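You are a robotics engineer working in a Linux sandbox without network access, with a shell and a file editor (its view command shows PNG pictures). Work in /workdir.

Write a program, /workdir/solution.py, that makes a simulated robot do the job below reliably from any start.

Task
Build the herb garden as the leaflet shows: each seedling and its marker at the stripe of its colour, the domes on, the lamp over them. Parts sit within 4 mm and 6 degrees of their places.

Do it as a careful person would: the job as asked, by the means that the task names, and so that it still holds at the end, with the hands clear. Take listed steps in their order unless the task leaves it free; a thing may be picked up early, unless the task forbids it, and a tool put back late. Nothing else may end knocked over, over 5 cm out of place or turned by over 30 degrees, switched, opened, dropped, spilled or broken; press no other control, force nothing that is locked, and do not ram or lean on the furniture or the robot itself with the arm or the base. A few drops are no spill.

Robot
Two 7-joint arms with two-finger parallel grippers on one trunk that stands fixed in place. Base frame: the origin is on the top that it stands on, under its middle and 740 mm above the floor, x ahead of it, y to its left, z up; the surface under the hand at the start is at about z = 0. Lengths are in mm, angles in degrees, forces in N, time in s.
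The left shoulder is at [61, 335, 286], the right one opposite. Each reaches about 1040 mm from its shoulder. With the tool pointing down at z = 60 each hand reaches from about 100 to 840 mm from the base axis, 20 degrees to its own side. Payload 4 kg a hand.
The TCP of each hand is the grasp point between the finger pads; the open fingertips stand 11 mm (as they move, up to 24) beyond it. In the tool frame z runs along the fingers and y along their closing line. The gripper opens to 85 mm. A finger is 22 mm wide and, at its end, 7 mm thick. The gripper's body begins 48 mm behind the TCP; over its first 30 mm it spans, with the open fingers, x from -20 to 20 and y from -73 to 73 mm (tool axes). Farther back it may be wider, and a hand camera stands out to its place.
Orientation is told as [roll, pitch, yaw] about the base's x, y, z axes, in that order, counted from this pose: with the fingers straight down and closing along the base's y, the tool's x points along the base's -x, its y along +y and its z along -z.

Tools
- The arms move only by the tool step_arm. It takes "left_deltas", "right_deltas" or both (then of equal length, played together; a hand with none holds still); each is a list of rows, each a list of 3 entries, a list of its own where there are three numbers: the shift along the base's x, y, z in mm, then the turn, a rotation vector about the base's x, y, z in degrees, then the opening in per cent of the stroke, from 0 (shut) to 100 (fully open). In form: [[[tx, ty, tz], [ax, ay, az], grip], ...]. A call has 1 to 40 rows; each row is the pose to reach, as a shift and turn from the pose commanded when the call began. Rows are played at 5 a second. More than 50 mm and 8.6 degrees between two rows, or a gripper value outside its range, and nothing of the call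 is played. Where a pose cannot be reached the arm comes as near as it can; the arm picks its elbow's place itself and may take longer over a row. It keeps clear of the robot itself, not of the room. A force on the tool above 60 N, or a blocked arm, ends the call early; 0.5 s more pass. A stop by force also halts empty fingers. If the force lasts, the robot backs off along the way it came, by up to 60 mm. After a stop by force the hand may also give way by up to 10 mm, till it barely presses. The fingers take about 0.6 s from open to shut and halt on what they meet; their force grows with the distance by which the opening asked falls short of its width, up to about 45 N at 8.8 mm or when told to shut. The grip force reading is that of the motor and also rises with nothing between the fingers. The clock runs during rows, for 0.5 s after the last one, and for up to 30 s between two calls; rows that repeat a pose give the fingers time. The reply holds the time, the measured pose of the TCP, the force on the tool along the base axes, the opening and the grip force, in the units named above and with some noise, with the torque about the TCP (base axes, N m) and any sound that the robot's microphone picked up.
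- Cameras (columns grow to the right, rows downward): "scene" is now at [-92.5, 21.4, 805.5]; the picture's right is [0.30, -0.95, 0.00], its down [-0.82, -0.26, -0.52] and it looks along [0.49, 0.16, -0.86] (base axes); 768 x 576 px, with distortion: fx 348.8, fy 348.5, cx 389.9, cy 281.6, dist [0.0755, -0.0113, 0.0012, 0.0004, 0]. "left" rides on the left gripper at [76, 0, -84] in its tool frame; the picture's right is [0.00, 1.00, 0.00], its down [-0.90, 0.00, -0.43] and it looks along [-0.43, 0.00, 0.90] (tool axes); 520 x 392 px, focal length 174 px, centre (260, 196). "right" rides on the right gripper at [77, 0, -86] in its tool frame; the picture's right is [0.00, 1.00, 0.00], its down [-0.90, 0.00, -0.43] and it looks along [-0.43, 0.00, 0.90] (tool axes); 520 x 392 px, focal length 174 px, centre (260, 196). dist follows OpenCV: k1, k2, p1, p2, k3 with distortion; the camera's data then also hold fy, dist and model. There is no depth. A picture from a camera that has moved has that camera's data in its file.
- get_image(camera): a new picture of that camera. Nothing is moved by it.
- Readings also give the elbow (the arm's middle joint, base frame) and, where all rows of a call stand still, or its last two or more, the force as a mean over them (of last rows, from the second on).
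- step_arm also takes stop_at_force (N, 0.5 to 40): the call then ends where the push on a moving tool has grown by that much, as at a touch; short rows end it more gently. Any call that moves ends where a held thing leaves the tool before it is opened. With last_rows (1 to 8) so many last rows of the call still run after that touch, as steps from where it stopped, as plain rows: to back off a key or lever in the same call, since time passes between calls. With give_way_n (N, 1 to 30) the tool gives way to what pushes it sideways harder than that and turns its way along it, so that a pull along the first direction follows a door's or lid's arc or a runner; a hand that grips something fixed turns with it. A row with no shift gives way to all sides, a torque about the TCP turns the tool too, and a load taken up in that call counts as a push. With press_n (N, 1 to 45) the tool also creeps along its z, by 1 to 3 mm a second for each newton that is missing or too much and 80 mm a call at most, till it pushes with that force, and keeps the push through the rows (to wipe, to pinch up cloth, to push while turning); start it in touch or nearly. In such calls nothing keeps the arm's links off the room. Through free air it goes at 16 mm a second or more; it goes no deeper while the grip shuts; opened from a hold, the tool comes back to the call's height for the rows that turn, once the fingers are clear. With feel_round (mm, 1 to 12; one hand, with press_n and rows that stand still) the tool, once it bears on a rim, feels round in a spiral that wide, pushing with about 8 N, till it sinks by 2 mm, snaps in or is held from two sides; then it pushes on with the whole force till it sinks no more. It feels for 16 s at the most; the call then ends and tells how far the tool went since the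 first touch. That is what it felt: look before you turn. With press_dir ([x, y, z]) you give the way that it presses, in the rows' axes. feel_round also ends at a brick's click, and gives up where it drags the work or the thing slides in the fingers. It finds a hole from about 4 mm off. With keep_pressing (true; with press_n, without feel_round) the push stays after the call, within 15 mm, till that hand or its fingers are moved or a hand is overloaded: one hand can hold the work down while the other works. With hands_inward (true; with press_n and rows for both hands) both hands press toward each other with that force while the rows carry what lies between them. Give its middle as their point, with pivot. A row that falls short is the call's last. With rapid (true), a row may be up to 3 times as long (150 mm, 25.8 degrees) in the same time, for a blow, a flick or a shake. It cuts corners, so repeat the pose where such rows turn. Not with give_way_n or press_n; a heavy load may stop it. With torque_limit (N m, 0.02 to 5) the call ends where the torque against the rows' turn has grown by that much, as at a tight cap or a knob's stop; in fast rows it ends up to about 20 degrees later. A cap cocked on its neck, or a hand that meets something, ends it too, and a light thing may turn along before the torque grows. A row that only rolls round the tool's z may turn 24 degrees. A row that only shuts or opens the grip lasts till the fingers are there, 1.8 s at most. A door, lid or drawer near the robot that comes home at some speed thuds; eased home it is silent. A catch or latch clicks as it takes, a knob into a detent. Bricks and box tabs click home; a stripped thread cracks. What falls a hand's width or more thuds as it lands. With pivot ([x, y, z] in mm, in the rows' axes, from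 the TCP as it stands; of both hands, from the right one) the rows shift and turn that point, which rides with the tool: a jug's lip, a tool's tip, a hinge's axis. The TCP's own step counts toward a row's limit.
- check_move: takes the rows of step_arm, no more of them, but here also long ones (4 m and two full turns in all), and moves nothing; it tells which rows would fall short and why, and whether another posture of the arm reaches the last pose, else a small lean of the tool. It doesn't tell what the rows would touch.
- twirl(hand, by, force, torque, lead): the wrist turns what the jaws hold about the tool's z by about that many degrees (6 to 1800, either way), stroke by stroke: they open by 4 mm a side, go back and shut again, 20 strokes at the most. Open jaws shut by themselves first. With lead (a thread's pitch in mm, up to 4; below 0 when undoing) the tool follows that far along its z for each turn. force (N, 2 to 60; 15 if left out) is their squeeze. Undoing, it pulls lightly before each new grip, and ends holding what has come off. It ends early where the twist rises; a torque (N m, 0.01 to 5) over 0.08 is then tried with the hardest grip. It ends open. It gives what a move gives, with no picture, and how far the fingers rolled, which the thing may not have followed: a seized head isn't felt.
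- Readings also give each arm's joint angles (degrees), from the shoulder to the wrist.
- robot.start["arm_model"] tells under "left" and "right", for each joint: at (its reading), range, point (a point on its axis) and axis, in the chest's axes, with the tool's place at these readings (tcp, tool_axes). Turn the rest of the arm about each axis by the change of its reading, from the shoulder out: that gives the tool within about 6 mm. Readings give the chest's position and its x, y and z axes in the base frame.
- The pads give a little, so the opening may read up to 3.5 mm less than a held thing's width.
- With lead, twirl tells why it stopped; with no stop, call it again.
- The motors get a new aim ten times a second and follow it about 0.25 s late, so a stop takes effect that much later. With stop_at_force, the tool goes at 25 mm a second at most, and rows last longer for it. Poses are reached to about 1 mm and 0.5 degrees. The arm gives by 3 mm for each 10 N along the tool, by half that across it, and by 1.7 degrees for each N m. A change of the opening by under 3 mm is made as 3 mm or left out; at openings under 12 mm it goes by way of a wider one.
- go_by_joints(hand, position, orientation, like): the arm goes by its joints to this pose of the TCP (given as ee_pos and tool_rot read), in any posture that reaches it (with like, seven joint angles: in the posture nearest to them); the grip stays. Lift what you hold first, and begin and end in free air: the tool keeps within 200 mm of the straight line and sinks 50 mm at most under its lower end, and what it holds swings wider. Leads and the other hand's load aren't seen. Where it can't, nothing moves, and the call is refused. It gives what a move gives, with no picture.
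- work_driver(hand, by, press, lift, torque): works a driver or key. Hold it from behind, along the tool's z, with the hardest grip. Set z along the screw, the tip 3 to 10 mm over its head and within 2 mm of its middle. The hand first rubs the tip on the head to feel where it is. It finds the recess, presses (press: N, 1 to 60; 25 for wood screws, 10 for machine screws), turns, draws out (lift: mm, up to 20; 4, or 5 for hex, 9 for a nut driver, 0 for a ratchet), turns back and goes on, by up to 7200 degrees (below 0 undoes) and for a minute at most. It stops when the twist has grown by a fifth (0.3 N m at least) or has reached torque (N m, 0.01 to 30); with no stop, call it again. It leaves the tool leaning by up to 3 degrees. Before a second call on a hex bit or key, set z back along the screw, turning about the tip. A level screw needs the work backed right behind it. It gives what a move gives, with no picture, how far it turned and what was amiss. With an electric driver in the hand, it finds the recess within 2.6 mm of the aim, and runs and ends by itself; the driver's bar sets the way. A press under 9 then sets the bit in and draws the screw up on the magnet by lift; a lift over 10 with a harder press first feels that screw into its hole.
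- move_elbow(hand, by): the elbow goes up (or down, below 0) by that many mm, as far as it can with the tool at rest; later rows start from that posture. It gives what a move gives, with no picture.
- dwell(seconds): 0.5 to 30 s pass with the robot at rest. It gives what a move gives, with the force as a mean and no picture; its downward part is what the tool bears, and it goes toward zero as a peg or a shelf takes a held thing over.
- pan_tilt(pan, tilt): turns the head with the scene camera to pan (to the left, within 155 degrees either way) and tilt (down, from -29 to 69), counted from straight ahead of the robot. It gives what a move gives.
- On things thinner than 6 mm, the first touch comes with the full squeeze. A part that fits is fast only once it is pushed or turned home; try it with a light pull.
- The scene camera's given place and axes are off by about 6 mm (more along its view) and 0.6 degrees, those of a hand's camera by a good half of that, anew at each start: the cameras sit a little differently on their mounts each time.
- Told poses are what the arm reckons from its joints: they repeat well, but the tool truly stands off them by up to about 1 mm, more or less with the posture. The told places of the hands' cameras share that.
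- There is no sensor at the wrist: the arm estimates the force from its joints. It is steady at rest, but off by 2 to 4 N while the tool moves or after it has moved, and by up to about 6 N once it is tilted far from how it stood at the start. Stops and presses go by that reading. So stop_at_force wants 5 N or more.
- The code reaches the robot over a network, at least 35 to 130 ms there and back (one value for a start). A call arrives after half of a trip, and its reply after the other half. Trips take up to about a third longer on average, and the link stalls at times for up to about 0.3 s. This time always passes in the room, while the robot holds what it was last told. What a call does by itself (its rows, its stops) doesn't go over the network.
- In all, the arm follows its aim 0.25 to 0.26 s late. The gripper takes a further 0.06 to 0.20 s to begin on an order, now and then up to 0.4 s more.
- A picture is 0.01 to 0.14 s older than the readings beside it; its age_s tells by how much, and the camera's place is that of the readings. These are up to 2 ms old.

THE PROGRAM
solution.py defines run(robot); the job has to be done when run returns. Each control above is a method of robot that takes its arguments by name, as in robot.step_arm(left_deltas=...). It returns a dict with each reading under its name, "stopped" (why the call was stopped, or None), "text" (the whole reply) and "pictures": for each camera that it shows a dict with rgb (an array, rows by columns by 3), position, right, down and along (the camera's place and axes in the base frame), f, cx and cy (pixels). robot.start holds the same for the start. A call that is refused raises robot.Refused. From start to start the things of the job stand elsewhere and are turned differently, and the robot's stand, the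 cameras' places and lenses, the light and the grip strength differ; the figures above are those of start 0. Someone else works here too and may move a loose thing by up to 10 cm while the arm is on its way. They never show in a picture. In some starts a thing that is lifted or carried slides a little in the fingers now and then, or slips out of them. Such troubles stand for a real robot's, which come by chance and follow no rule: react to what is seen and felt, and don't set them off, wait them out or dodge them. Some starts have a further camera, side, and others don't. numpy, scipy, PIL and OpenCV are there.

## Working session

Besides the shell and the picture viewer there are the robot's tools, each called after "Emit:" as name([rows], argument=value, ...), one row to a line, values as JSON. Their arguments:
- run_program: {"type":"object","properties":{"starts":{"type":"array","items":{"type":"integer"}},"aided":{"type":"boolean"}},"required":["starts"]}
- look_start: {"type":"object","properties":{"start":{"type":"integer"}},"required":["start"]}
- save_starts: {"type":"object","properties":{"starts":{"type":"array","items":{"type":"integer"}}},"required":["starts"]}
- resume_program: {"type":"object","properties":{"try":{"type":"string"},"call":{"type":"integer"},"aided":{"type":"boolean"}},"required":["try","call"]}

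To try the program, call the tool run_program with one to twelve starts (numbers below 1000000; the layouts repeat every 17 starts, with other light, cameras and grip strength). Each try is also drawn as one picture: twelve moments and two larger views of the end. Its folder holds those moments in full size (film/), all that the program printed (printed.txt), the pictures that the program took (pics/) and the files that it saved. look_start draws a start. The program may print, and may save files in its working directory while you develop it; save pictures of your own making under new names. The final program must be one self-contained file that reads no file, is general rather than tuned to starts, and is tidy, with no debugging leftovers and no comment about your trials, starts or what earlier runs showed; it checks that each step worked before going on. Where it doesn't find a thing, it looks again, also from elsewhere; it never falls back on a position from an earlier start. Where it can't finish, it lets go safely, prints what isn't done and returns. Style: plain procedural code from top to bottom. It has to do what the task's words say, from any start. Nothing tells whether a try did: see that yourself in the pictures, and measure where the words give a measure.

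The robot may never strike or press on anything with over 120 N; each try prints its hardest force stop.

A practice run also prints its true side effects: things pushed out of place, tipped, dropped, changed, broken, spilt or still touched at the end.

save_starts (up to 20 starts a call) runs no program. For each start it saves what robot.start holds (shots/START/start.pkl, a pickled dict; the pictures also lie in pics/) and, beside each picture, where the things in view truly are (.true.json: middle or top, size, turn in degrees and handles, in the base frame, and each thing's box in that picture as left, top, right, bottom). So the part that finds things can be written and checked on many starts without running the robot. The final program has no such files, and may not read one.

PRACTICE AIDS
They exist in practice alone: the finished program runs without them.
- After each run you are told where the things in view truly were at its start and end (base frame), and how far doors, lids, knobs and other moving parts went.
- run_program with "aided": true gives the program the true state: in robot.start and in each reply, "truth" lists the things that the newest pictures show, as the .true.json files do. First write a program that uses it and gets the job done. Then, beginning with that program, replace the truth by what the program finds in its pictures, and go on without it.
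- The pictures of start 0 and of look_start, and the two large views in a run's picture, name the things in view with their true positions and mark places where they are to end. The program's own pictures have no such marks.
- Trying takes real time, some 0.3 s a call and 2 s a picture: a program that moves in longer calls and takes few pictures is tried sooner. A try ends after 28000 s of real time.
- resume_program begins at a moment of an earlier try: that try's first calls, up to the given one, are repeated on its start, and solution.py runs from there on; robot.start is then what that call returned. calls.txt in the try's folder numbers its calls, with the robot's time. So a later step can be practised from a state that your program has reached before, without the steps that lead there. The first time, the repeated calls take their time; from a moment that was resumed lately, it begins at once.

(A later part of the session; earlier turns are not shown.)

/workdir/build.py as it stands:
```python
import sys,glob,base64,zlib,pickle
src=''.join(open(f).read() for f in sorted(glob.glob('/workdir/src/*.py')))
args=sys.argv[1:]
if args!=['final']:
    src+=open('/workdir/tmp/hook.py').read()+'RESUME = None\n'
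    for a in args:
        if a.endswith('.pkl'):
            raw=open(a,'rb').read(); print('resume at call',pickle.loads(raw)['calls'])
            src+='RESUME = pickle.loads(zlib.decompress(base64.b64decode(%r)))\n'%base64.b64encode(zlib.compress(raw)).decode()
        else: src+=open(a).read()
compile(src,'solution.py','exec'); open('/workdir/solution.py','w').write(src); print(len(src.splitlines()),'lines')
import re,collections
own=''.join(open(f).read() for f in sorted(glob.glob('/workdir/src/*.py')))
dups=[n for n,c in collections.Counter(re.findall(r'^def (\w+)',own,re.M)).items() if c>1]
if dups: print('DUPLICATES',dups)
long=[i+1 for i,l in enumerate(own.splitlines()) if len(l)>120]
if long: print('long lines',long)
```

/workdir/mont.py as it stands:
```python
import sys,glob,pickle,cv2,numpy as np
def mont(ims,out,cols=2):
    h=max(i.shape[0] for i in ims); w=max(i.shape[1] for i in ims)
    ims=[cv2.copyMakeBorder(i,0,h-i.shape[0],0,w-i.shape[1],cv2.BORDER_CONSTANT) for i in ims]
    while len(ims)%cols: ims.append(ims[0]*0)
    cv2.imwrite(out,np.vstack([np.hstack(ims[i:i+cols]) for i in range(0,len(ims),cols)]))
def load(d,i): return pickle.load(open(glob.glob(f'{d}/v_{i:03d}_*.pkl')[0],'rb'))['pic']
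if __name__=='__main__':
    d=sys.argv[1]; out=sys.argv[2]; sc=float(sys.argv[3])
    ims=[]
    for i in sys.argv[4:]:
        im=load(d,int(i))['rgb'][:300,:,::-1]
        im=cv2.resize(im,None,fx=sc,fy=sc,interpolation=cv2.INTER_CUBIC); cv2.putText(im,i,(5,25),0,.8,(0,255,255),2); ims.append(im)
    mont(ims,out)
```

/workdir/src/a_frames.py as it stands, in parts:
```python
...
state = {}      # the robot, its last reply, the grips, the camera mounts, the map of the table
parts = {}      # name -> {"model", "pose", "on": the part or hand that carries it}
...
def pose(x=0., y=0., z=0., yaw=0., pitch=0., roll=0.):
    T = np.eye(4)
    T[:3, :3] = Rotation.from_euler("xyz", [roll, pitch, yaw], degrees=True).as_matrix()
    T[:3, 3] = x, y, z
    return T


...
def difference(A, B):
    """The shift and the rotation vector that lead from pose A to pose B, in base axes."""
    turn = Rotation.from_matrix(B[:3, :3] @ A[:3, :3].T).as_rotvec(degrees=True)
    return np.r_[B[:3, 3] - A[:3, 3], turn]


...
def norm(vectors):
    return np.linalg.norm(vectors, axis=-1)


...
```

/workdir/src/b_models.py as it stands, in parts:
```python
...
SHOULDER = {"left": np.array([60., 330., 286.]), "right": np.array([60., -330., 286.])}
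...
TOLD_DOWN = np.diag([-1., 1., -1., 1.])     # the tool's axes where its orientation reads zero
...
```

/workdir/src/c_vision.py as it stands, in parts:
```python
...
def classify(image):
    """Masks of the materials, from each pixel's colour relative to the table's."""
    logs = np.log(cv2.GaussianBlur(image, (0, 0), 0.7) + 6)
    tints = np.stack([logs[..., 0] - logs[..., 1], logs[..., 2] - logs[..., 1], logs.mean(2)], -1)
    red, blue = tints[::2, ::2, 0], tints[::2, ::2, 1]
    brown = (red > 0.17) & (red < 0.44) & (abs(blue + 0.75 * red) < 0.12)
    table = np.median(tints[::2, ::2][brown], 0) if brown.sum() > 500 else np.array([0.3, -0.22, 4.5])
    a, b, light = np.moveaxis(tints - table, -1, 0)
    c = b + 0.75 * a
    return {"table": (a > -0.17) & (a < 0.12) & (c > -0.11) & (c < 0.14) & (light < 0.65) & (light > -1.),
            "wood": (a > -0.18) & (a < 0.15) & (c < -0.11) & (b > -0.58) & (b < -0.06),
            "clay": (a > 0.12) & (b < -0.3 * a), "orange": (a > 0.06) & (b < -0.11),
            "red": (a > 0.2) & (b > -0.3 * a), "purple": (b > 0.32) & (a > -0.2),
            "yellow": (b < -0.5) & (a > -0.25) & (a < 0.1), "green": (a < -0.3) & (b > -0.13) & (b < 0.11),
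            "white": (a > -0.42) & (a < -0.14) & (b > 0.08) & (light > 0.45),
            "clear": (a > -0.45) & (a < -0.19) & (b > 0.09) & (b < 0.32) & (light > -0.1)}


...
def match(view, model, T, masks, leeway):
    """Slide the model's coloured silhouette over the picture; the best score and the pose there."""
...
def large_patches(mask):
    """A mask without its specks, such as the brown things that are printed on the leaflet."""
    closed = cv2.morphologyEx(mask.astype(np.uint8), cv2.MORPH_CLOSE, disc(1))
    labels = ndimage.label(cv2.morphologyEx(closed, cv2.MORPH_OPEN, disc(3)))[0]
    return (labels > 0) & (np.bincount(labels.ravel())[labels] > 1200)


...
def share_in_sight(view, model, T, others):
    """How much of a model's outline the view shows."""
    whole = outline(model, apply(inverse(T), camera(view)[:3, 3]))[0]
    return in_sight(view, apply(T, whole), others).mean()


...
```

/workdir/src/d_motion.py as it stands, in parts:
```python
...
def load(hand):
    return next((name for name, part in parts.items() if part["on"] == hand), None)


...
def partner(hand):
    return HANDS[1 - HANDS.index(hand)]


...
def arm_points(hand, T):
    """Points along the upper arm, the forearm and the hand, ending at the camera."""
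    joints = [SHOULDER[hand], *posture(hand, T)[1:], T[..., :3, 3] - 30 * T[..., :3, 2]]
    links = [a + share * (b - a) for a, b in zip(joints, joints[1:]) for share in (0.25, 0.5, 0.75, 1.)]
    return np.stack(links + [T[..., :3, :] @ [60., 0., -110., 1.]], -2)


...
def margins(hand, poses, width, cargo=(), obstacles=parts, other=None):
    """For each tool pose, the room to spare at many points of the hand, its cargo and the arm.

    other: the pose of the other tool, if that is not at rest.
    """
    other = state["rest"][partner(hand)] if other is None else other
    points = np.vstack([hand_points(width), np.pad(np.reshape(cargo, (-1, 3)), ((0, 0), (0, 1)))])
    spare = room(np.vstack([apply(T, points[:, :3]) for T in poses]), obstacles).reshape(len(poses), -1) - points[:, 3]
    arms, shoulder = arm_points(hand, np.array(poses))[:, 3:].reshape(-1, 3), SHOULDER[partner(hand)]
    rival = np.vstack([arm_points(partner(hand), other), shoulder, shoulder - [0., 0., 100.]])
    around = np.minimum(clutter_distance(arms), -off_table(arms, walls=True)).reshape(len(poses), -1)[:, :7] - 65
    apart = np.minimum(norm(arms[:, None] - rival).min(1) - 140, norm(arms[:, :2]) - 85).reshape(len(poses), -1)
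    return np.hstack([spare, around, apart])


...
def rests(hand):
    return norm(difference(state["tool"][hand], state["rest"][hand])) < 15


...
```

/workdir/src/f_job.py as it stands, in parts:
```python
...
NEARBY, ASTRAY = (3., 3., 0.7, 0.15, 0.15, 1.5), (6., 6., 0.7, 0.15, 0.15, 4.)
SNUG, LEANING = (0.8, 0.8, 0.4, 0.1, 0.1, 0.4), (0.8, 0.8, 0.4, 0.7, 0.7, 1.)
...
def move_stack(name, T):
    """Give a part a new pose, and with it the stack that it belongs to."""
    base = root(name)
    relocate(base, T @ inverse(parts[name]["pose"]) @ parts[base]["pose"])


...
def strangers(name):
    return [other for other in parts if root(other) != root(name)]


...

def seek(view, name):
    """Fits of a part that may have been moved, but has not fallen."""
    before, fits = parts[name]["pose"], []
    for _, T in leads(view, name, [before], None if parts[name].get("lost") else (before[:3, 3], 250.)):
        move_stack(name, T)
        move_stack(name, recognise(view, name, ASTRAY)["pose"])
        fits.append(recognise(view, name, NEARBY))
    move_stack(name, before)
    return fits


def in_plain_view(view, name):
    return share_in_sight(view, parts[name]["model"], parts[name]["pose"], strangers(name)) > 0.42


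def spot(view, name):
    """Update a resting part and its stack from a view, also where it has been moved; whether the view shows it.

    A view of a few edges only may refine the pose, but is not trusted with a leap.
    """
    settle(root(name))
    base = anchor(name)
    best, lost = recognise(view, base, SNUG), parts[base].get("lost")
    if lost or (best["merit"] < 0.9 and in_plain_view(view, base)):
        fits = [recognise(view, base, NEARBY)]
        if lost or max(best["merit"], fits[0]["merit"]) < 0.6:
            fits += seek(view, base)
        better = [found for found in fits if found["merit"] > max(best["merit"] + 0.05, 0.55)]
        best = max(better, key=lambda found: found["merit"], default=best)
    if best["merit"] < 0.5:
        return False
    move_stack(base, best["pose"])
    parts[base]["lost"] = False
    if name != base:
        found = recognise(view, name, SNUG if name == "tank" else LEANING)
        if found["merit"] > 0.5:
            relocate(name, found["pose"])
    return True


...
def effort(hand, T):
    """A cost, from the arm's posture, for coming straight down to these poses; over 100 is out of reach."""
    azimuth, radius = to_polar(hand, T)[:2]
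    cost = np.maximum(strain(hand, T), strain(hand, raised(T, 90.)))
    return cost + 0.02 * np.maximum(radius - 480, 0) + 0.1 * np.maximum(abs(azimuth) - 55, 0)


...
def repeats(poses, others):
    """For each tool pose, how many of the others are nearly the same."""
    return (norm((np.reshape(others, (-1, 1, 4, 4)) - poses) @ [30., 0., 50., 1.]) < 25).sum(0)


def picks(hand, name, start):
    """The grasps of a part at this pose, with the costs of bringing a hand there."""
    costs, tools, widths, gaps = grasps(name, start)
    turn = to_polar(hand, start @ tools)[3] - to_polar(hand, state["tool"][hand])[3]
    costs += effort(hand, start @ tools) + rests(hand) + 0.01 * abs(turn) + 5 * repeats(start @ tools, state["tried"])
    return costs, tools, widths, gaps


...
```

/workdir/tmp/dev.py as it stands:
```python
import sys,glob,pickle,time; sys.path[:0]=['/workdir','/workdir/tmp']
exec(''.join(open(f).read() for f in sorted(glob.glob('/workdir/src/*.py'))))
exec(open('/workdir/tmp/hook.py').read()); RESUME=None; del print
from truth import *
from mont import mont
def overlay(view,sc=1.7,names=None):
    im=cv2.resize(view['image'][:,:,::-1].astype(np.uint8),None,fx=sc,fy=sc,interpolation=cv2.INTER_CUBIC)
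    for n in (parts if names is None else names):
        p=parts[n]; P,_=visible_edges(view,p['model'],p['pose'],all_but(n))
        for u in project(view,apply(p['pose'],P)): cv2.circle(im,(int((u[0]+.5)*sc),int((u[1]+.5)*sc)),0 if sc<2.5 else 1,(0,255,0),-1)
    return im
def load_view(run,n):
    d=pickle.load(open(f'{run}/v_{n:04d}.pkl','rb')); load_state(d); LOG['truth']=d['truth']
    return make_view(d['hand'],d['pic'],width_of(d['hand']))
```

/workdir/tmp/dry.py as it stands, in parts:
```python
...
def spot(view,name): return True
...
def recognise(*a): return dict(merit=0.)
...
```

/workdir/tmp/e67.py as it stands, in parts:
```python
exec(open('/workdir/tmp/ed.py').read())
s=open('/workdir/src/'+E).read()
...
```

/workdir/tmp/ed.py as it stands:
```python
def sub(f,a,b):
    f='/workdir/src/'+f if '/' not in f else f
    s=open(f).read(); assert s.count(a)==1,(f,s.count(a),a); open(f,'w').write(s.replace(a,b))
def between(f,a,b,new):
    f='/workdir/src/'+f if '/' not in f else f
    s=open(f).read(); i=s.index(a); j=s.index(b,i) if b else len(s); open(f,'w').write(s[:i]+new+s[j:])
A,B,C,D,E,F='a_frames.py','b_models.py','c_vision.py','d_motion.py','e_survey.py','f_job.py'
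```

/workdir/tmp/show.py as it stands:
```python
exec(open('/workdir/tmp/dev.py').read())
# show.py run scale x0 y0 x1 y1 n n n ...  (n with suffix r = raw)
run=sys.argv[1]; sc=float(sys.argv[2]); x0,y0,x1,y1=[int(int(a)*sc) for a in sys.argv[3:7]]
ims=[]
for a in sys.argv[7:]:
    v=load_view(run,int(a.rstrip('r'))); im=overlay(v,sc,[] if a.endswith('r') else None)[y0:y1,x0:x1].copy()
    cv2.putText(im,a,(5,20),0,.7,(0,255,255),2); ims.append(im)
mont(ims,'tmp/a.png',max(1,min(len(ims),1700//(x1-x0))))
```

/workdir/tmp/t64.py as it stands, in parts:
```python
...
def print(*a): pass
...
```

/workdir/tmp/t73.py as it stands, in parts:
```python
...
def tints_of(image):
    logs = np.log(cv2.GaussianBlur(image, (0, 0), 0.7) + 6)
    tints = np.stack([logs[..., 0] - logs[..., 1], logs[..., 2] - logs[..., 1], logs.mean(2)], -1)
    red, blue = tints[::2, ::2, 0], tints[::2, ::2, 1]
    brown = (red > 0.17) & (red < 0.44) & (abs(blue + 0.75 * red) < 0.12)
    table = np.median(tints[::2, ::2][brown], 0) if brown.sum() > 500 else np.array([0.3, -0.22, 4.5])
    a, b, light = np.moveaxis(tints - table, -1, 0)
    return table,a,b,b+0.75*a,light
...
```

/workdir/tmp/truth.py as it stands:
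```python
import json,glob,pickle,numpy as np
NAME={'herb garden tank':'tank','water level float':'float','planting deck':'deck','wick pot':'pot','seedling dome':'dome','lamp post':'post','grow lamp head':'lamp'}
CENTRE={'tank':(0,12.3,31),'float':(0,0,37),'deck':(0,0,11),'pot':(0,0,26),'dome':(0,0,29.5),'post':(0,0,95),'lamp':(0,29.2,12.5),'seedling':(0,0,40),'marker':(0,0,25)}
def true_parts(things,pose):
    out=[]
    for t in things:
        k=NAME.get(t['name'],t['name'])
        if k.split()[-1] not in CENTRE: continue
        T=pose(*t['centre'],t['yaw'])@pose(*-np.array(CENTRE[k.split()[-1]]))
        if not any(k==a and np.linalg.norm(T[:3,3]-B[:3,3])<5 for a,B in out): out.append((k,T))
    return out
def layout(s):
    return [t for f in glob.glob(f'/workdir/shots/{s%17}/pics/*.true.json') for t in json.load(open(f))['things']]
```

View /workdir/tmp/a.png

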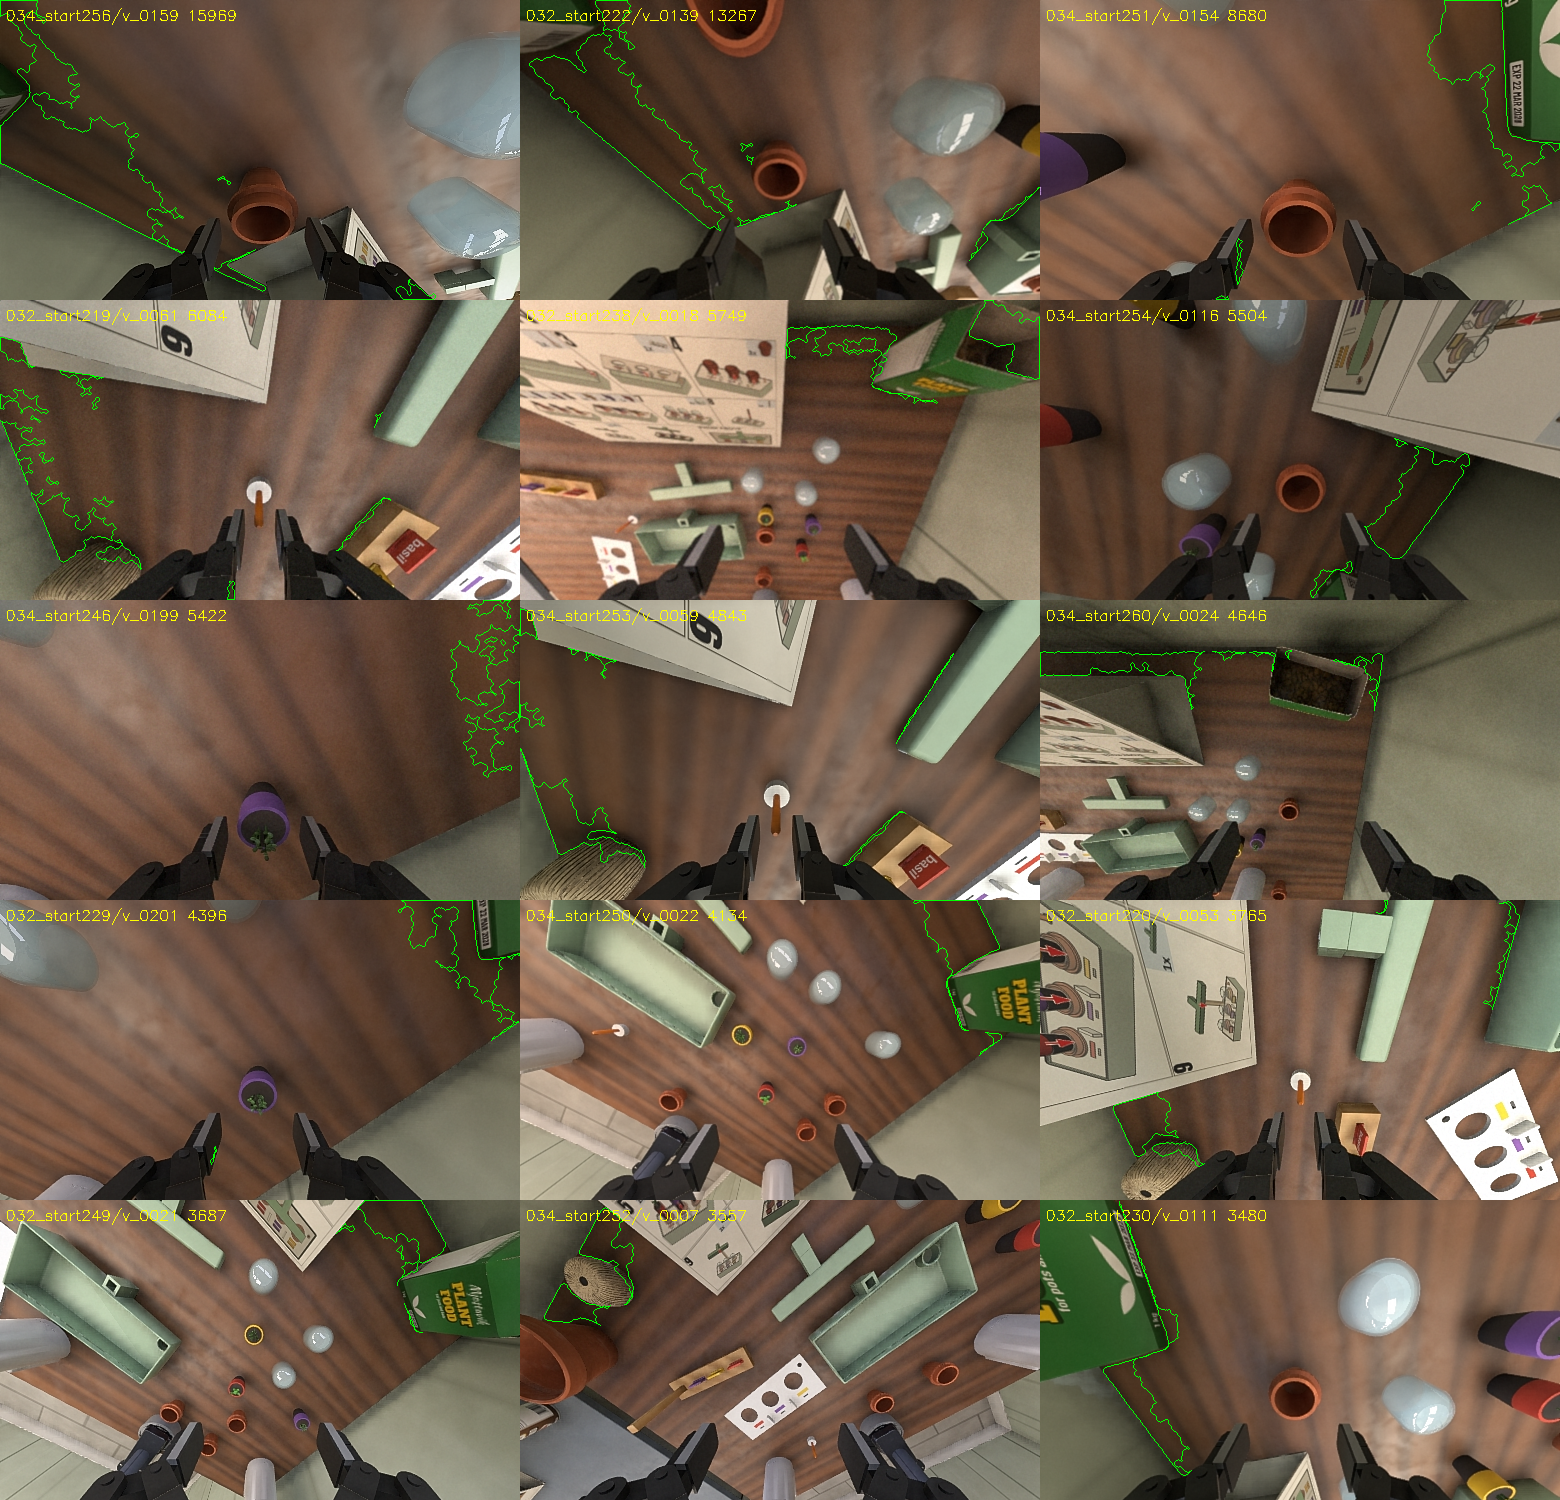

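```bash
cd /workdir; sed -i 's/new=(a > -0.17).*/new=old|((abs(a-0.03)<0.07)\&(c > -0.11+0.2*l)\&(c<0)\&(l>-1))/' tmp/t73.py; cat >> tmp/t73.py <<'E'
out=[]
for f in ['032_start238/v_0018','034_start253/v_0059','032_start219/v_0061','034_start252/v_0153','034_start260/v_0024','034_start252/v_0007','034_start252/v_0018','034_start252/v_0020','034_start252/v_0022']:
    d=pickle.load(open('runs/'+f+'.pkl','rb')); im=d['pic']['rgb'][:300].astype(np.float32)
    t,a,b,c,l=tints_of(im)
    old=(a > -0.17) & (a < 0.12) & (c > -0.11) & (c < 0.14) & (l < 0.65) & (l > -1.)
    new=old|((abs(a-0.03)<0.07)&(c > -0.11+0.2*l)&(c<0)&(l>-1))
    im=im[:,:,::-1].astype(np.uint8).copy(); o=large_patches(old); n=large_patches(new)
    im[o]=im[o]*0.5+np.array([100,0,0]); im[n&~o]=(0,255,0); out.append(im)
mont(out,'tmp/b.png',3)
E
python3 tmp/t73.py
```

```text
(no output)
```

View /workdir/tmp/b.png

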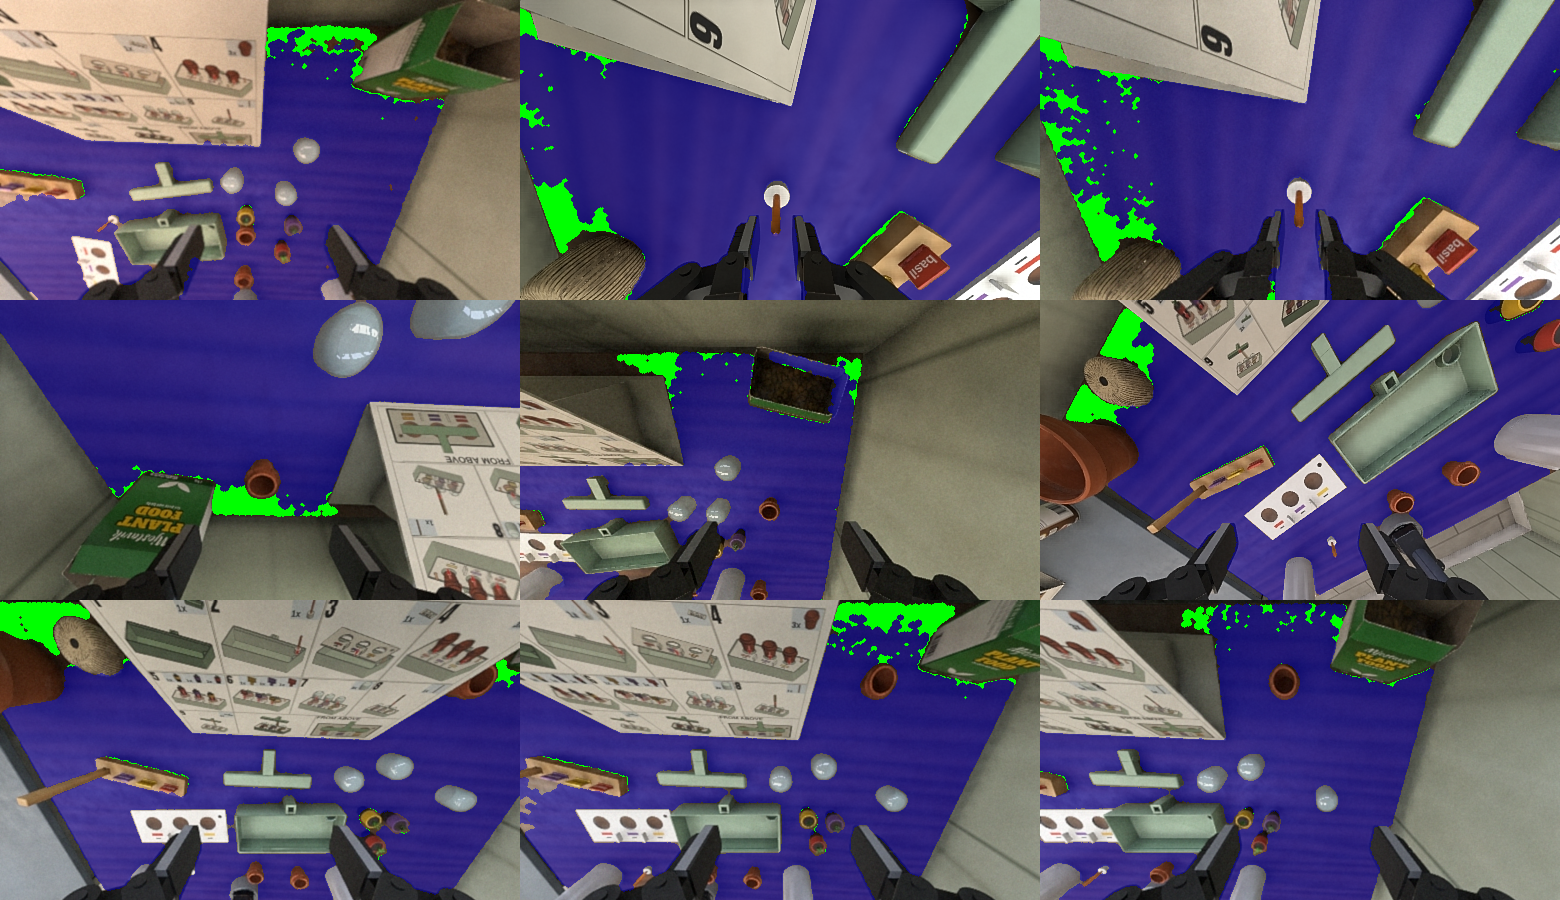

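```bash
cd /workdir; cat > tmp/t74.py <<'E'
exec(open('/workdir/tmp/dev.py').read())
import re
rows=[]
for f in sorted(glob.glob('runs/0[23]*_start*/log.txt')):
    for l in open(f):
        m=re.match(r'  #(\d+) step (.) t\d+ n\d+ (\[.*?\]) (\[.*?\])',l)
        if m:
            h='left' if m[2]=='l' else 'right'; T=pose(*eval(m[3]),*eval(m[4])[::-1])@TOLD_DOWN
            if norm(T[:2,3]-SHOULDER[h][:2])<260:
                A=arm_points(h,T); rows.append((norm(A[-2:,None]-A[None,:2]).min(),f[5:17],m[1],m[3],"robot's body" in l))
for r in sorted(rows)[:40]: print(r)
print([r for r in rows if r[-1]])
E
python3 tmp/t74.py; grep -c "robot's body" runs/0[23]*/log.txt | grep -v ":0"; python3 tmp/show.py runs/034_start257 1.6 0 0 520 392 91 91r 93 93r
```

```text
(np.float64(114.98871147051887), '027_start138', '841', '[169.8, -290.7, 340.4]', False)
(np.float64(117.81676496675709), '034_start260', '156', '[71.7, -430.5, 364.6]', True)
(np.float64(118.26726713700744), '034_start260', '155', '[74.8, -430.2, 364.4]', False)
(np.float64(118.33722845621264), '034_start260', '150', '[74.1, -429.3, 375.5]', False)
(np.float64(119.89375522433546), '024_start124', '152', '[96.0, -406.9, 386.8]', False)
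(np.float64(120.66306810342064), '034_start260', '151', '[35.9, -434.3, 374.7]', True)
(np.float64(122.74252305308451), '034_start260', '146', '[31.9, -434.4, 382.1]', True)
(np.float64(122.81668340521374), '024_start124', '162', '[25.7, -413.3, 380.2]', False)
(np.float64(125.87014994704593), '034_start260', '145', '[114.8, -419.1, 384.5]', False)
(np.float64(125.88918399410927), '027_start136', '330', '[166.8, 393.3, 340.1]', False)
(np.float64(132.99207251798595), '027_start141', '88', '[166.2, 323.8, 339.5]', False)
(np.float64(133.18344477628403), '030_start206', '489', '[178.4, 332.0, 340.1]', False)
(np.float64(137.2732710681236), '024_start124', '163', '[87.1, -436.0, 380.1]', False)
(np.float64(154.25033944233556), '027_start136', '342', '[175.9, 236.7, 307.0]', False)
(np.float64(156.58089599351527), '034_start260', '159', '[188.5, -378.7, 320.8]', False)
(np.float64(158.7154177732166), '024_start124', '151', '[103.3, -201.1, 386.8]', False)
(np.float64(159.90523958554567), '027_start147', '500', '[194.6, 257.1, 320.4]', False)
(np.float64(163.66628612426467), '027_start138', '457', '[205.2, 352.4, 339.1]', False)
(np.float64(164.88651456617535), '031_start223', '308', '[194.9, 285.3, 340.0]', False)
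(np.float64(167.0352396421384), '030_start206', '496', '[209.0, 298.9, 280.3]', False)
(np.float64(168.45638475012774), '024_start124', '164', '[173.5, -430.2, 356.3]', False)
(np.float64(168.94144471084513), '027_start143', '367', '[235.9, 343.1, 340.4]', False)
(np.float64(171.09631164432287), '030_start206', '107', '[170.9, 446.4, 339.8]', False)
(np.float64(171.41005012038576), '031_start223', '76', '[172.0, 446.1, 340.1]', False)
(np.float64(171.64742816825364), '022_start62/', '265', '[176.3, 322.8, 238.0]', False)
(np.float64(172.54011349822648), '022_start62/', '121', '[186.7, 270.6, 280.3]', False)
(np.float64(172.57924325614073), '022_start62/', '245', '[177.2, 323.9, 237.1]', False)
(np.float64(172.98322999649065), '031_start213', '152', '[231.8, -271.6, 320.1]', False)
(np.float64(173.32358972813566), '031_start213', '180', '[206.8, -395.0, 340.1]', False)
(np.float64(174.709141113379), '027_start141', '97', '[195.1, 281.1, 279.6]', False)
(np.float64(176.381311356273), '026_start137', '463', '[225.0, -241.4, 340.3]', False)
(np.float64(179.420126614956), '027_start138', '517', '[223.4, 256.7, 322.7]', False)
(np.float64(180.2915560372887), '027_start136', '343', '[228.4, 302.3, 306.9]', False)
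(np.float64(180.59807423273548), '031_start214', '57', '[131.0, 479.5, 339.6]', False)
(np.float64(180.75628126160225), '034_start248', '61', '[132.9, 479.4, 340.0]', False)
(np.float64(180.8855697722621), '027_start138', '80', '[137.6, 478.3, 339.9]', False)
(np.float64(181.06357233583972), '032_start231', '58', '[133.0, 479.3, 340.7]', False)
(np.float64(183.43742760981414), '027_start147', '513', '[174.3, 462.1, 355.7]', False)
(np.float64(185.20370605154358), '030_start206', '467', '[-23.2, 129.4, 244.3]', False)
(np.float64(185.50333271431845), '023_start104', '151', '[162.5, 201.0, 279.6]', False)
[(np.float64(122.74252305308451), '034_start260', '146', '[31.9, -434.4, 382.1]', True), (np.float64(120.66306810342064), '034_start260', '151', '[35.9, -434.3, 374.7]', True), (np.float64(117.81676496675709), '034_start260', '156', '[71.7, -430.5, 364.6]', True)]
runs/034_start260/log.txt:6
```

View /workdir/tmp/a.png

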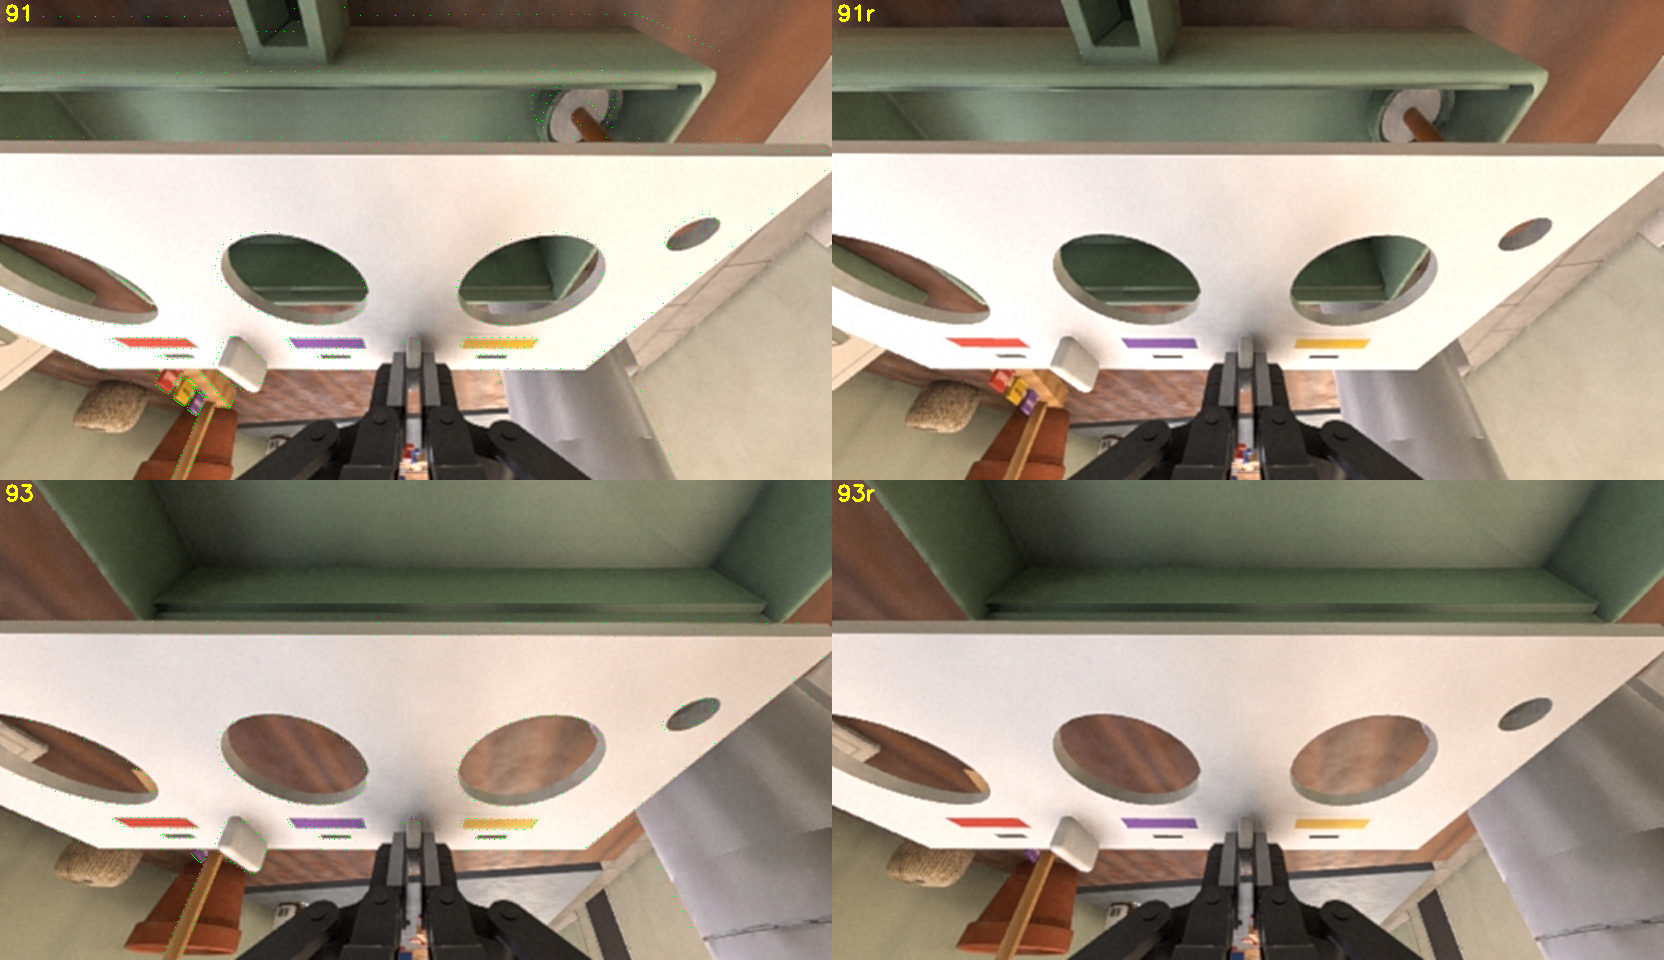

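```bash
cd /workdir; grep -n "rec tank\|mounts\|^==\|aside" runs/034_start257/log.txt | head -50 | cut -c1-210; python3 - <<'E'
import pickle,glob
for n in sorted(glob.glob('/workdir/runs/034_start257/v_*.pkl'))[17:40]:
    d=pickle.load(open(n,'rb')); T=d['parts'].get('tank',{}).get('pose')
    if T is not None: print(n[-8:],d['hand'],T[:3,3].round(1), T[:2,0].round(3))
E
```

```text
49:    mounts [[0.78, -4.25, -2.02, 0.14, 0.19, 0.03], [-0.38, 2.32, 0.76, 0.27, -0.2, 0.04]] {'robot': ([0.0, 0.0], 0.0, 0), 'tank': ([191.9, 169.1], 168.5, 15), 'deck': ([143.8, 460.2], 6.3, 16), 'full rack':
50:== float call 48 t 106 wall 300
78:    rec tank sp0.8 m0.86 s0.86 n100 d[0.8, -1.4, 0.0, 0.0, -0.0, -0.0]
79:    aside from [ 71. 156. 189.]
83:    rec tank sp0.8 m0.86 s0.86 n198 d[-0.2, -0.3, -0.0, 0.0, -0.0, -0.0]
84:    rec tank sp3.0 m0.86 s0.86 n198 d[-0.2, -0.4, -0.0, -0.0, -0.0, -0.0]
86:    aside seen True
91:    rec tank sp0.8 m0.88 s0.88 n92 d[0.1, -1.1, -0.1, 0.0, -0.0, 0.2]
98:    rec tank sp0.8 m0.89 s0.93 n119 d[-0.4, -0.7, -0.1, 0.0, -0.0, -0.1]
100:== deck call 73 t 152 wall 363
124:    rec tank sp0.8 m0.33 s0.33 n145 d[-1.2, 0.5, -0.1, 0.0, -0.0, -0.2]
125:    aside from [158. 199. 141.]
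129:    rec tank sp0.8 m0.00 s0.00 n0 d[0.0, 0.0, 0.0, 0.0, 0.0, 0.0]
131:    aside seen False
152:    rec tank sp0.8 m0.87 s0.87 n212 d[0.1, 3.6, 0.3, -0.0, 0.0, 0.1]
153:    rec tank sp3.0 m0.87 s0.87 n212 d[0.1, 3.8, 0.6, 0.0, 0.1, 0.1]
154:    rec tank sp6.0 m0.88 s0.88 n212 d[0.6, -0.6, 0.6, 0.0, 0.1, 0.0]
155:    rec tank sp3.0 m0.87 s0.87 n211 d[-0.1, 0.0, 0.2, 0.0, 0.1, 0.0]
156:    rec tank sp6.0 m0.88 s0.88 n212 d[-4.5, -1.1, 0.6, 0.0, 0.1, 0.0]
157:    rec tank sp3.0 m0.87 s0.87 n211 d[-0.1, 0.0, 0.2, 0.0, 0.1, 0.0]
158:    rec tank sp6.0 m0.68 s0.59 n206 d[4.6, 5.3, 0.8, 0.0, -0.0, 0.0]
159:    rec tank sp3.0 m0.67 s0.57 n215 d[-0.0, 0.0, 0.3, 0.0, -0.0, -0.0]
177:    rec tank sp0.8 m0.63 s0.63 n89 d[-0.6, 0.2, 0.2, -0.0, 0.0, -0.0]
178:    aside from [236. 186. 141.]
182:    rec tank sp0.8 m0.45 s0.57 n84 d[0.0, -0.0, -0.3, 0.1, 0.0, 0.1]
184:    aside seen False
189:    rec tank sp0.8 m0.53 s0.53 n71 d[-0.2, -0.3, 0.1, 0.0, 0.1, 0.3]
205:    rec tank sp0.8 m0.91 s0.91 n88 d[0.3, -0.1, 0.1, 0.0, -0.0, -0.0]
207:== pot 1 call 139 t 257 wall 534
247:== pot 2 call 164 t 299 wall 605
283:== pot 3 call 183 t 324 wall 653
322:== basil seedling call 206 t 361 wall 715
357:== thyme seedling call 226 t 390 wall 762
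395:== chives seedling call 251 t 433 wall 824
429:== basil marker call 272 t 467 wall 875
469:== thyme marker call 297 t 512 wall 937
506:== chives marker call 317 t 540 wall 985
546:== dome 1 call 337 t 569 wall 1034
570:    aside from [268. 142. 172.]
576:    aside seen True
590:== dome 2 call 361 t 603 wall 1091
626:== dome 3 call 385 t 642 wall 1158
648:    aside from [110. 173. 180.]
654:    aside seen True
659:    aside from [112. 173. 180.]
665:    aside seen True
679:== post call 416 t 688 wall 1245
704:    rec tank sp0.8 m0.68 s0.86 n132 d[0.4, 0.4, 0.0, 0.0, -0.0, -0.2]
710:    rec tank sp0.8 m0.75 s0.86 n108 d[0.5, 0.4, -0.1, -0.0, -0.0, 0.0]
718:    rec tank sp0.8 m0.78 s0.80 n140 d[0.4, 0.3, -0.1, 0.0, -0.0, -0.1]
0053.pkl right [ 1.919e+02  1.691e+02 -1.000e-01] [-0.98   0.199]
0056.pkl right [ 1.919e+02  1.691e+02 -1.000e-01] [-0.98   0.199]
0062.pkl right [ 1.919e+02  1.691e+02 -1.000e-01] [-0.98   0.199]
0064.pkl right [192.7 167.7   0. ] [-0.98   0.199]
0068.pkl right [192.5 167.3  -0. ] [-0.98  0.2 ]
0073.pkl right [ 1.925e+02  1.662e+02 -1.000e-01] [-0.98   0.197]
0081.pkl left [ 1.921e+02  1.655e+02 -1.000e-01] [-0.98   0.199]
0084.pkl left [ 1.921e+02  1.655e+02 -1.000e-01] [-0.98   0.199]
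0091.pkl left [ 1.921e+02  1.655e+02 -1.000e-01] [-0.98   0.199]
0093.pkl left [192.1 165.5   0. ] [-0.98   0.199]
0098.pkl left [192.1 165.5   0. ] [-0.98   0.199]
0101.pkl left [192.1 165.5   0. ] [-0.98   0.199]
0104.pkl left [192.1 165.5   0. ] [-0.98   0.199]
0109.pkl left [192.1 165.5   0. ] [-0.98   0.199]
0112.pkl left [192.2 169.2   0.3] [-0.98   0.198]
0115.pkl left [192.2 169.2   0.3] [-0.98   0.198]
0121.pkl left [192.2 169.2   0.3] [-0.98   0.198]
0123.pkl left [191.7 169.4   0.2] [-0.98   0.198]
0127.pkl left [191.7 169.4   0. ] [-0.98   0.198]
0136.pkl left [1.915e+02 1.691e+02 1.000e-01] [-0.981  0.193]
0139.pkl left [1.915e+02 1.691e+02 1.000e-01] [-0.981  0.193]
0146.pkl right [191.9 169.9   0.2] [-0.981  0.195]
0149.pkl right [191.9 169.9   0.2] [-0.981  0.195]
```

```bash
cd /workdir; cp -r src src_bak8; cat > tmp/e90.py <<'E'
exec(open('/workdir/tmp/ed.py').read())
sub(C,'''    return {"table": (a > -0.17) & (a < 0.12) & (c > -0.11) & (c < 0.14) & (light < 0.65) & (light > -1.),
''','''    shade = 0.2 * np.minimum(light, 0.) * (abs(a - 0.03) < 0.07)    # there the table takes on the walls' tint
    return {"table": (a > -0.17) & (a < 0.12) & (c > shade - 0.11) & (c < 0.14) & (light < 0.65) & (light > -1.),
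''')
sub(D,'''    arms, shoulder = arm_points(hand, np.array(poses))[:, 3:].reshape(-1, 3), SHOULDER[partner(hand)]
''','''    whole, shoulder = arm_points(hand, np.array(poses)), SHOULDER[partner(hand)]
    arms, folded = whole[:, 3:].reshape(-1, 3), norm(whole[:, -2:, None] - whole[:, None, :2]).min(2) - 125
''')
sub(D,'return np.hstack([spare, around, apart])','return np.hstack([spare, around, apart, folded])')
sub(F,'''        fits.append(recognise(view, name, NEARBY))
    move_stack(name, before)
    return fits


def in_plain_view(view, name):
    return share_in_sight(view, parts[name]["model"], parts[name]["pose"], strangers(name)) > 0.42
''','''        fits += [recognise(view, name, NEARBY)] if in_plain_view(view, name) else []
    move_stack(name, before)
    return fits


def revisit(view, name, spread):
    """Fit a part that is thought to have stayed put; in the shade, its edges alone may vouch for it."""
    found = recognise(view, name, spread)
    if parts[name]["on"] is None and not parts[name].get("lost") and found["count"] > 30:
        found["merit"] = max(found["merit"], found["support"] - 0.2)
    return found
''')
sub(F,'''def seek(view, name):''','''def in_plain_view(view, name):
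    return share_in_sight(view, parts[name]["model"], parts[name]["pose"], strangers(name)) > 0.42


def seek(view, name):''')
sub(F,'best, lost = recognise(view, base, SNUG), parts[base].get("lost")','best, lost = revisit(view, base, SNUG), parts[base].get("lost")')
sub(F,'fits = [recognise(view, base, NEARBY)]','fits = [revisit(view, base, NEARBY)]')
E
python3 tmp/e90.py; cat > tmp/t75.py <<'E'
exec(open('/workdir/tmp/dev.py').read())
for n in (82,96,109,122,135,148,160,173):
    v=load_view('runs/034_start248',n); T=parts['float']['pose']
    print(n, spot(v,'float'), difference(T,parts['float']['pose']).round(1))
E
python3 tmp/t75.py; rm -f log.txt; cat tmp/dry.py | head -40
```

```text
    rec float sp0.8 m0.40 s0.82 n39 d[-0.5, 0.4, 0.0, 0.0, 0.0, -0.0]
    rec float sp3.0 m0.40 s0.81 n39 d[-1.3, 0.8, -0.2, 0.0, 0.0, 0.1]
82 True [-0.5  0.4  0.2  0.   0.  -0. ]
    rec float sp0.8 m0.32 s0.67 n39 d[-0.4, 0.3, -0.1, 0.0, 0.0, 0.0]
    rec float sp3.0 m0.43 s0.88 n40 d[-2.2, 1.4, -0.6, 0.0, 0.0, 0.7]
96 True [-2.2  1.4 -0.4  0.   0.   0.7]
    rec float sp0.8 m0.39 s0.81 n40 d[-0.5, 0.3, 0.0, 0.0, 0.0, 0.0]
    rec float sp3.0 m0.46 s0.93 n40 d[-1.7, 0.9, -0.3, 0.0, 0.0, 0.3]
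109 True [-1.7  0.9 -0.1  0.   0.   0.3]
    rec float sp0.8 m0.42 s0.86 n39 d[-0.5, 0.2, 0.1, 0.0, 0.0, 0.0]
    rec float sp3.0 m0.44 s0.89 n40 d[-2.1, 1.1, -0.4, -0.0, -0.0, 0.3]
122 True [-0.5  0.2  0.2  0.   0.   0. ]
    rec float sp0.8 m0.42 s0.86 n39 d[-0.5, -0.0, -0.2, -0.0, 0.0, 0.0]
    rec float sp3.0 m0.45 s0.91 n40 d[-1.3, 0.4, -0.4, 0.0, 0.0, 0.1]
135 True [-1.3  0.4 -0.2  0.   0.   0.1]
    rec float sp0.8 m0.49 s0.84 n38 d[-0.6, 0.6, -0.1, -0.0, -0.0, -0.1]
    rec float sp3.0 m0.50 s0.87 n40 d[-1.1, 0.8, -0.3, -0.0, -0.0, -0.4]
148 True [-0.6  0.6  0.1 -0.  -0.  -0.1]
    rec float sp0.8 m0.35 s0.72 n39 d[-0.6, 0.4, -0.0, 0.0, 0.0, 0.0]
    rec float sp3.0 m0.46 s0.94 n39 d[-2.4, 1.3, -0.4, 0.0, 0.0, 0.3]
160 True [-2.4  1.3 -0.3  0.   0.   0.3]
    rec float sp0.8 m0.45 s0.89 n40 d[-0.8, 0.5, 0.1, -0.0, -0.0, -0.1]
    rec float sp3.0 m0.47 s0.94 n42 d[-1.1, 0.6, -0.0, -0.0, -0.0, -0.9]
173 True [-1.1  0.6  0.1 -0.  -0.  -0.9]
# dry run of the planner with perfect motion and no pictures
exec(open('/workdir/tmp/dev.py').read())
import builtins
print=builtins.print
class Mock:
    class Refused(Exception): pass
    def __init__(s): s.t=0; s.rows=0
    def reply(s,**k):
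        r=dict(state['reply']); r['stopped']=None; r['t']=s.t
        for h in HANDS:
            T=k.get(h,state['tool'][h]); r[h+'_ee_pos']=T[:3,3].tolist()
            r[h+'_tool_rot']=Rotation.from_matrix((T@TOLD_DOWN)[:3,:3]).as_euler('xyz',degrees=True).tolist()
            r[h+'_elbow']=posture(h,T)[1].tolist()
            w=state['grip'][h]*STROKE/100
            r[h+'_grip_width']=max(w,s.w.get(h,0)) if w<s.w.get(h,0) else w
        return r
    w={}
    def step_arm(s,**k):
        h='left' if 'left_deltas' in k else 'right'; s.t+=.2*len(k[h+'_deltas'])+.7
        return s.reply(**{h:state['aim'][h]})
    def go_by_joints(s,hand,position,orientation,like):
        return s.reply(**{hand:pose(*position,*orientation[::-1])@TOLD_DOWN})
def dry_setup(f):
    d=pickle.load(open(f,'rb')); load_state(d); state['robot']=Mock(); Mock.w={}; state['tried']=[]
    bare = ndimage.binary_opening(state["bare"].reshape(GRID_SHAPE)[:, :, 0], iterations=2)
    labels, count = ndimage.label(ndimage.binary_dilation(bare, iterations=3))
    state["table"] = table_sides(GRID_CORNER[:2] + CELL * np.argwhere(bare & (labels == 1 + np.argmax(np.bincount(labels.ravel())[1:]))))
    return d
def snapshot(hand): return dict(hand=hand)
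def spot(view,name): return True
def review(*a): pass
def measure_load(v): return True
def sits(*a): return True
def holds(h,f=0): return True
def lower_home(hand,host,seat,depth,attempt): slide(hand,over_seat(hand,host,seat,0.)); return True
def in_plain_view(*a): return True
def take_hold(name,hand,grasp,width,gap,f=take_hold):
    Mock.w[hand]=width; return f(name,hand,grasp,width,gap)
def recognise(*a): return dict(merit=0.)
def dry(run,only=None):
```

```bash
cd /workdir; cat > tmp/e91.py <<'E'
exec(open('/workdir/tmp/ed.py').read())
sub(F,'''    costs += effort(hand, start @ tools) + rests(hand) + 0.01 * abs(turn) + 5 * repeats(start @ tools, state["tried"])
    return costs, tools, widths, gaps
''','''    costs += effort(hand, start @ tools) + rests(hand) + 0.01 * abs(turn)
    return costs + 5 * repeats(start @ tools, state["tried"]) ** 1.5, tools, widths, gaps
''')
E
python3 tmp/e91.py; python3 build.py; time python3 tmp/dry.py $(awk '{print $2}' tmp/layouts.txt) | grep -v grasp | cut -c1-200
```

```text
2311 lines
runs/022_start51 rest [np.float64(50.0), np.float64(-10.0)]
  sim 439
runs/021_start52 rest [np.float64(35.0), np.float64(-50.0)]
  sim 451
runs/022_start53 rest [np.float64(50.0), np.float64(-35.0)]
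  sim 457
runs/021_start54 rest [np.float64(0.0), np.float64(-50.0)]
  sim 414
runs/021_start55 rest [np.float64(45.0), np.float64(-50.0)]
  sim 420
runs/021_start56 rest [np.float64(45.0), np.float64(-50.0)]
  sim 431
runs/021_start57 rest [np.float64(0.0), np.float64(-50.0)]
  sim 399
runs/022_start58 rest [np.float64(50.0), np.float64(-5.0)]
  sim 445
runs/022_start59 rest [np.float64(50.0), np.float64(-30.0)]
  sim 404
runs/022_start60 rest [np.float64(0.0), np.float64(-50.0)]
  sim 417
runs/022_start61 rest [np.float64(50.0), np.float64(-5.0)]
  sim 394
runs/022_start62 rest [np.float64(50.0), np.float64(0.0)]
  sim 466
runs/022_start63 rest [np.float64(50.0), np.float64(-5.0)]
  sim 407
runs/022_start47 rest [np.float64(50.0), np.float64(-30.0)]
  sim 421
runs/022_start65 rest [np.float64(20.0), np.float64(-50.0)]
  sim 435
runs/022_start66 rest [np.float64(50.0), np.float64(-30.0)]
  sim 438
runs/022_start50 rest [np.float64(0.0), np.float64(-50.0)]
  sim 435
real	2m10.620s
user	2m15.156s
sys	0m0.126s
```

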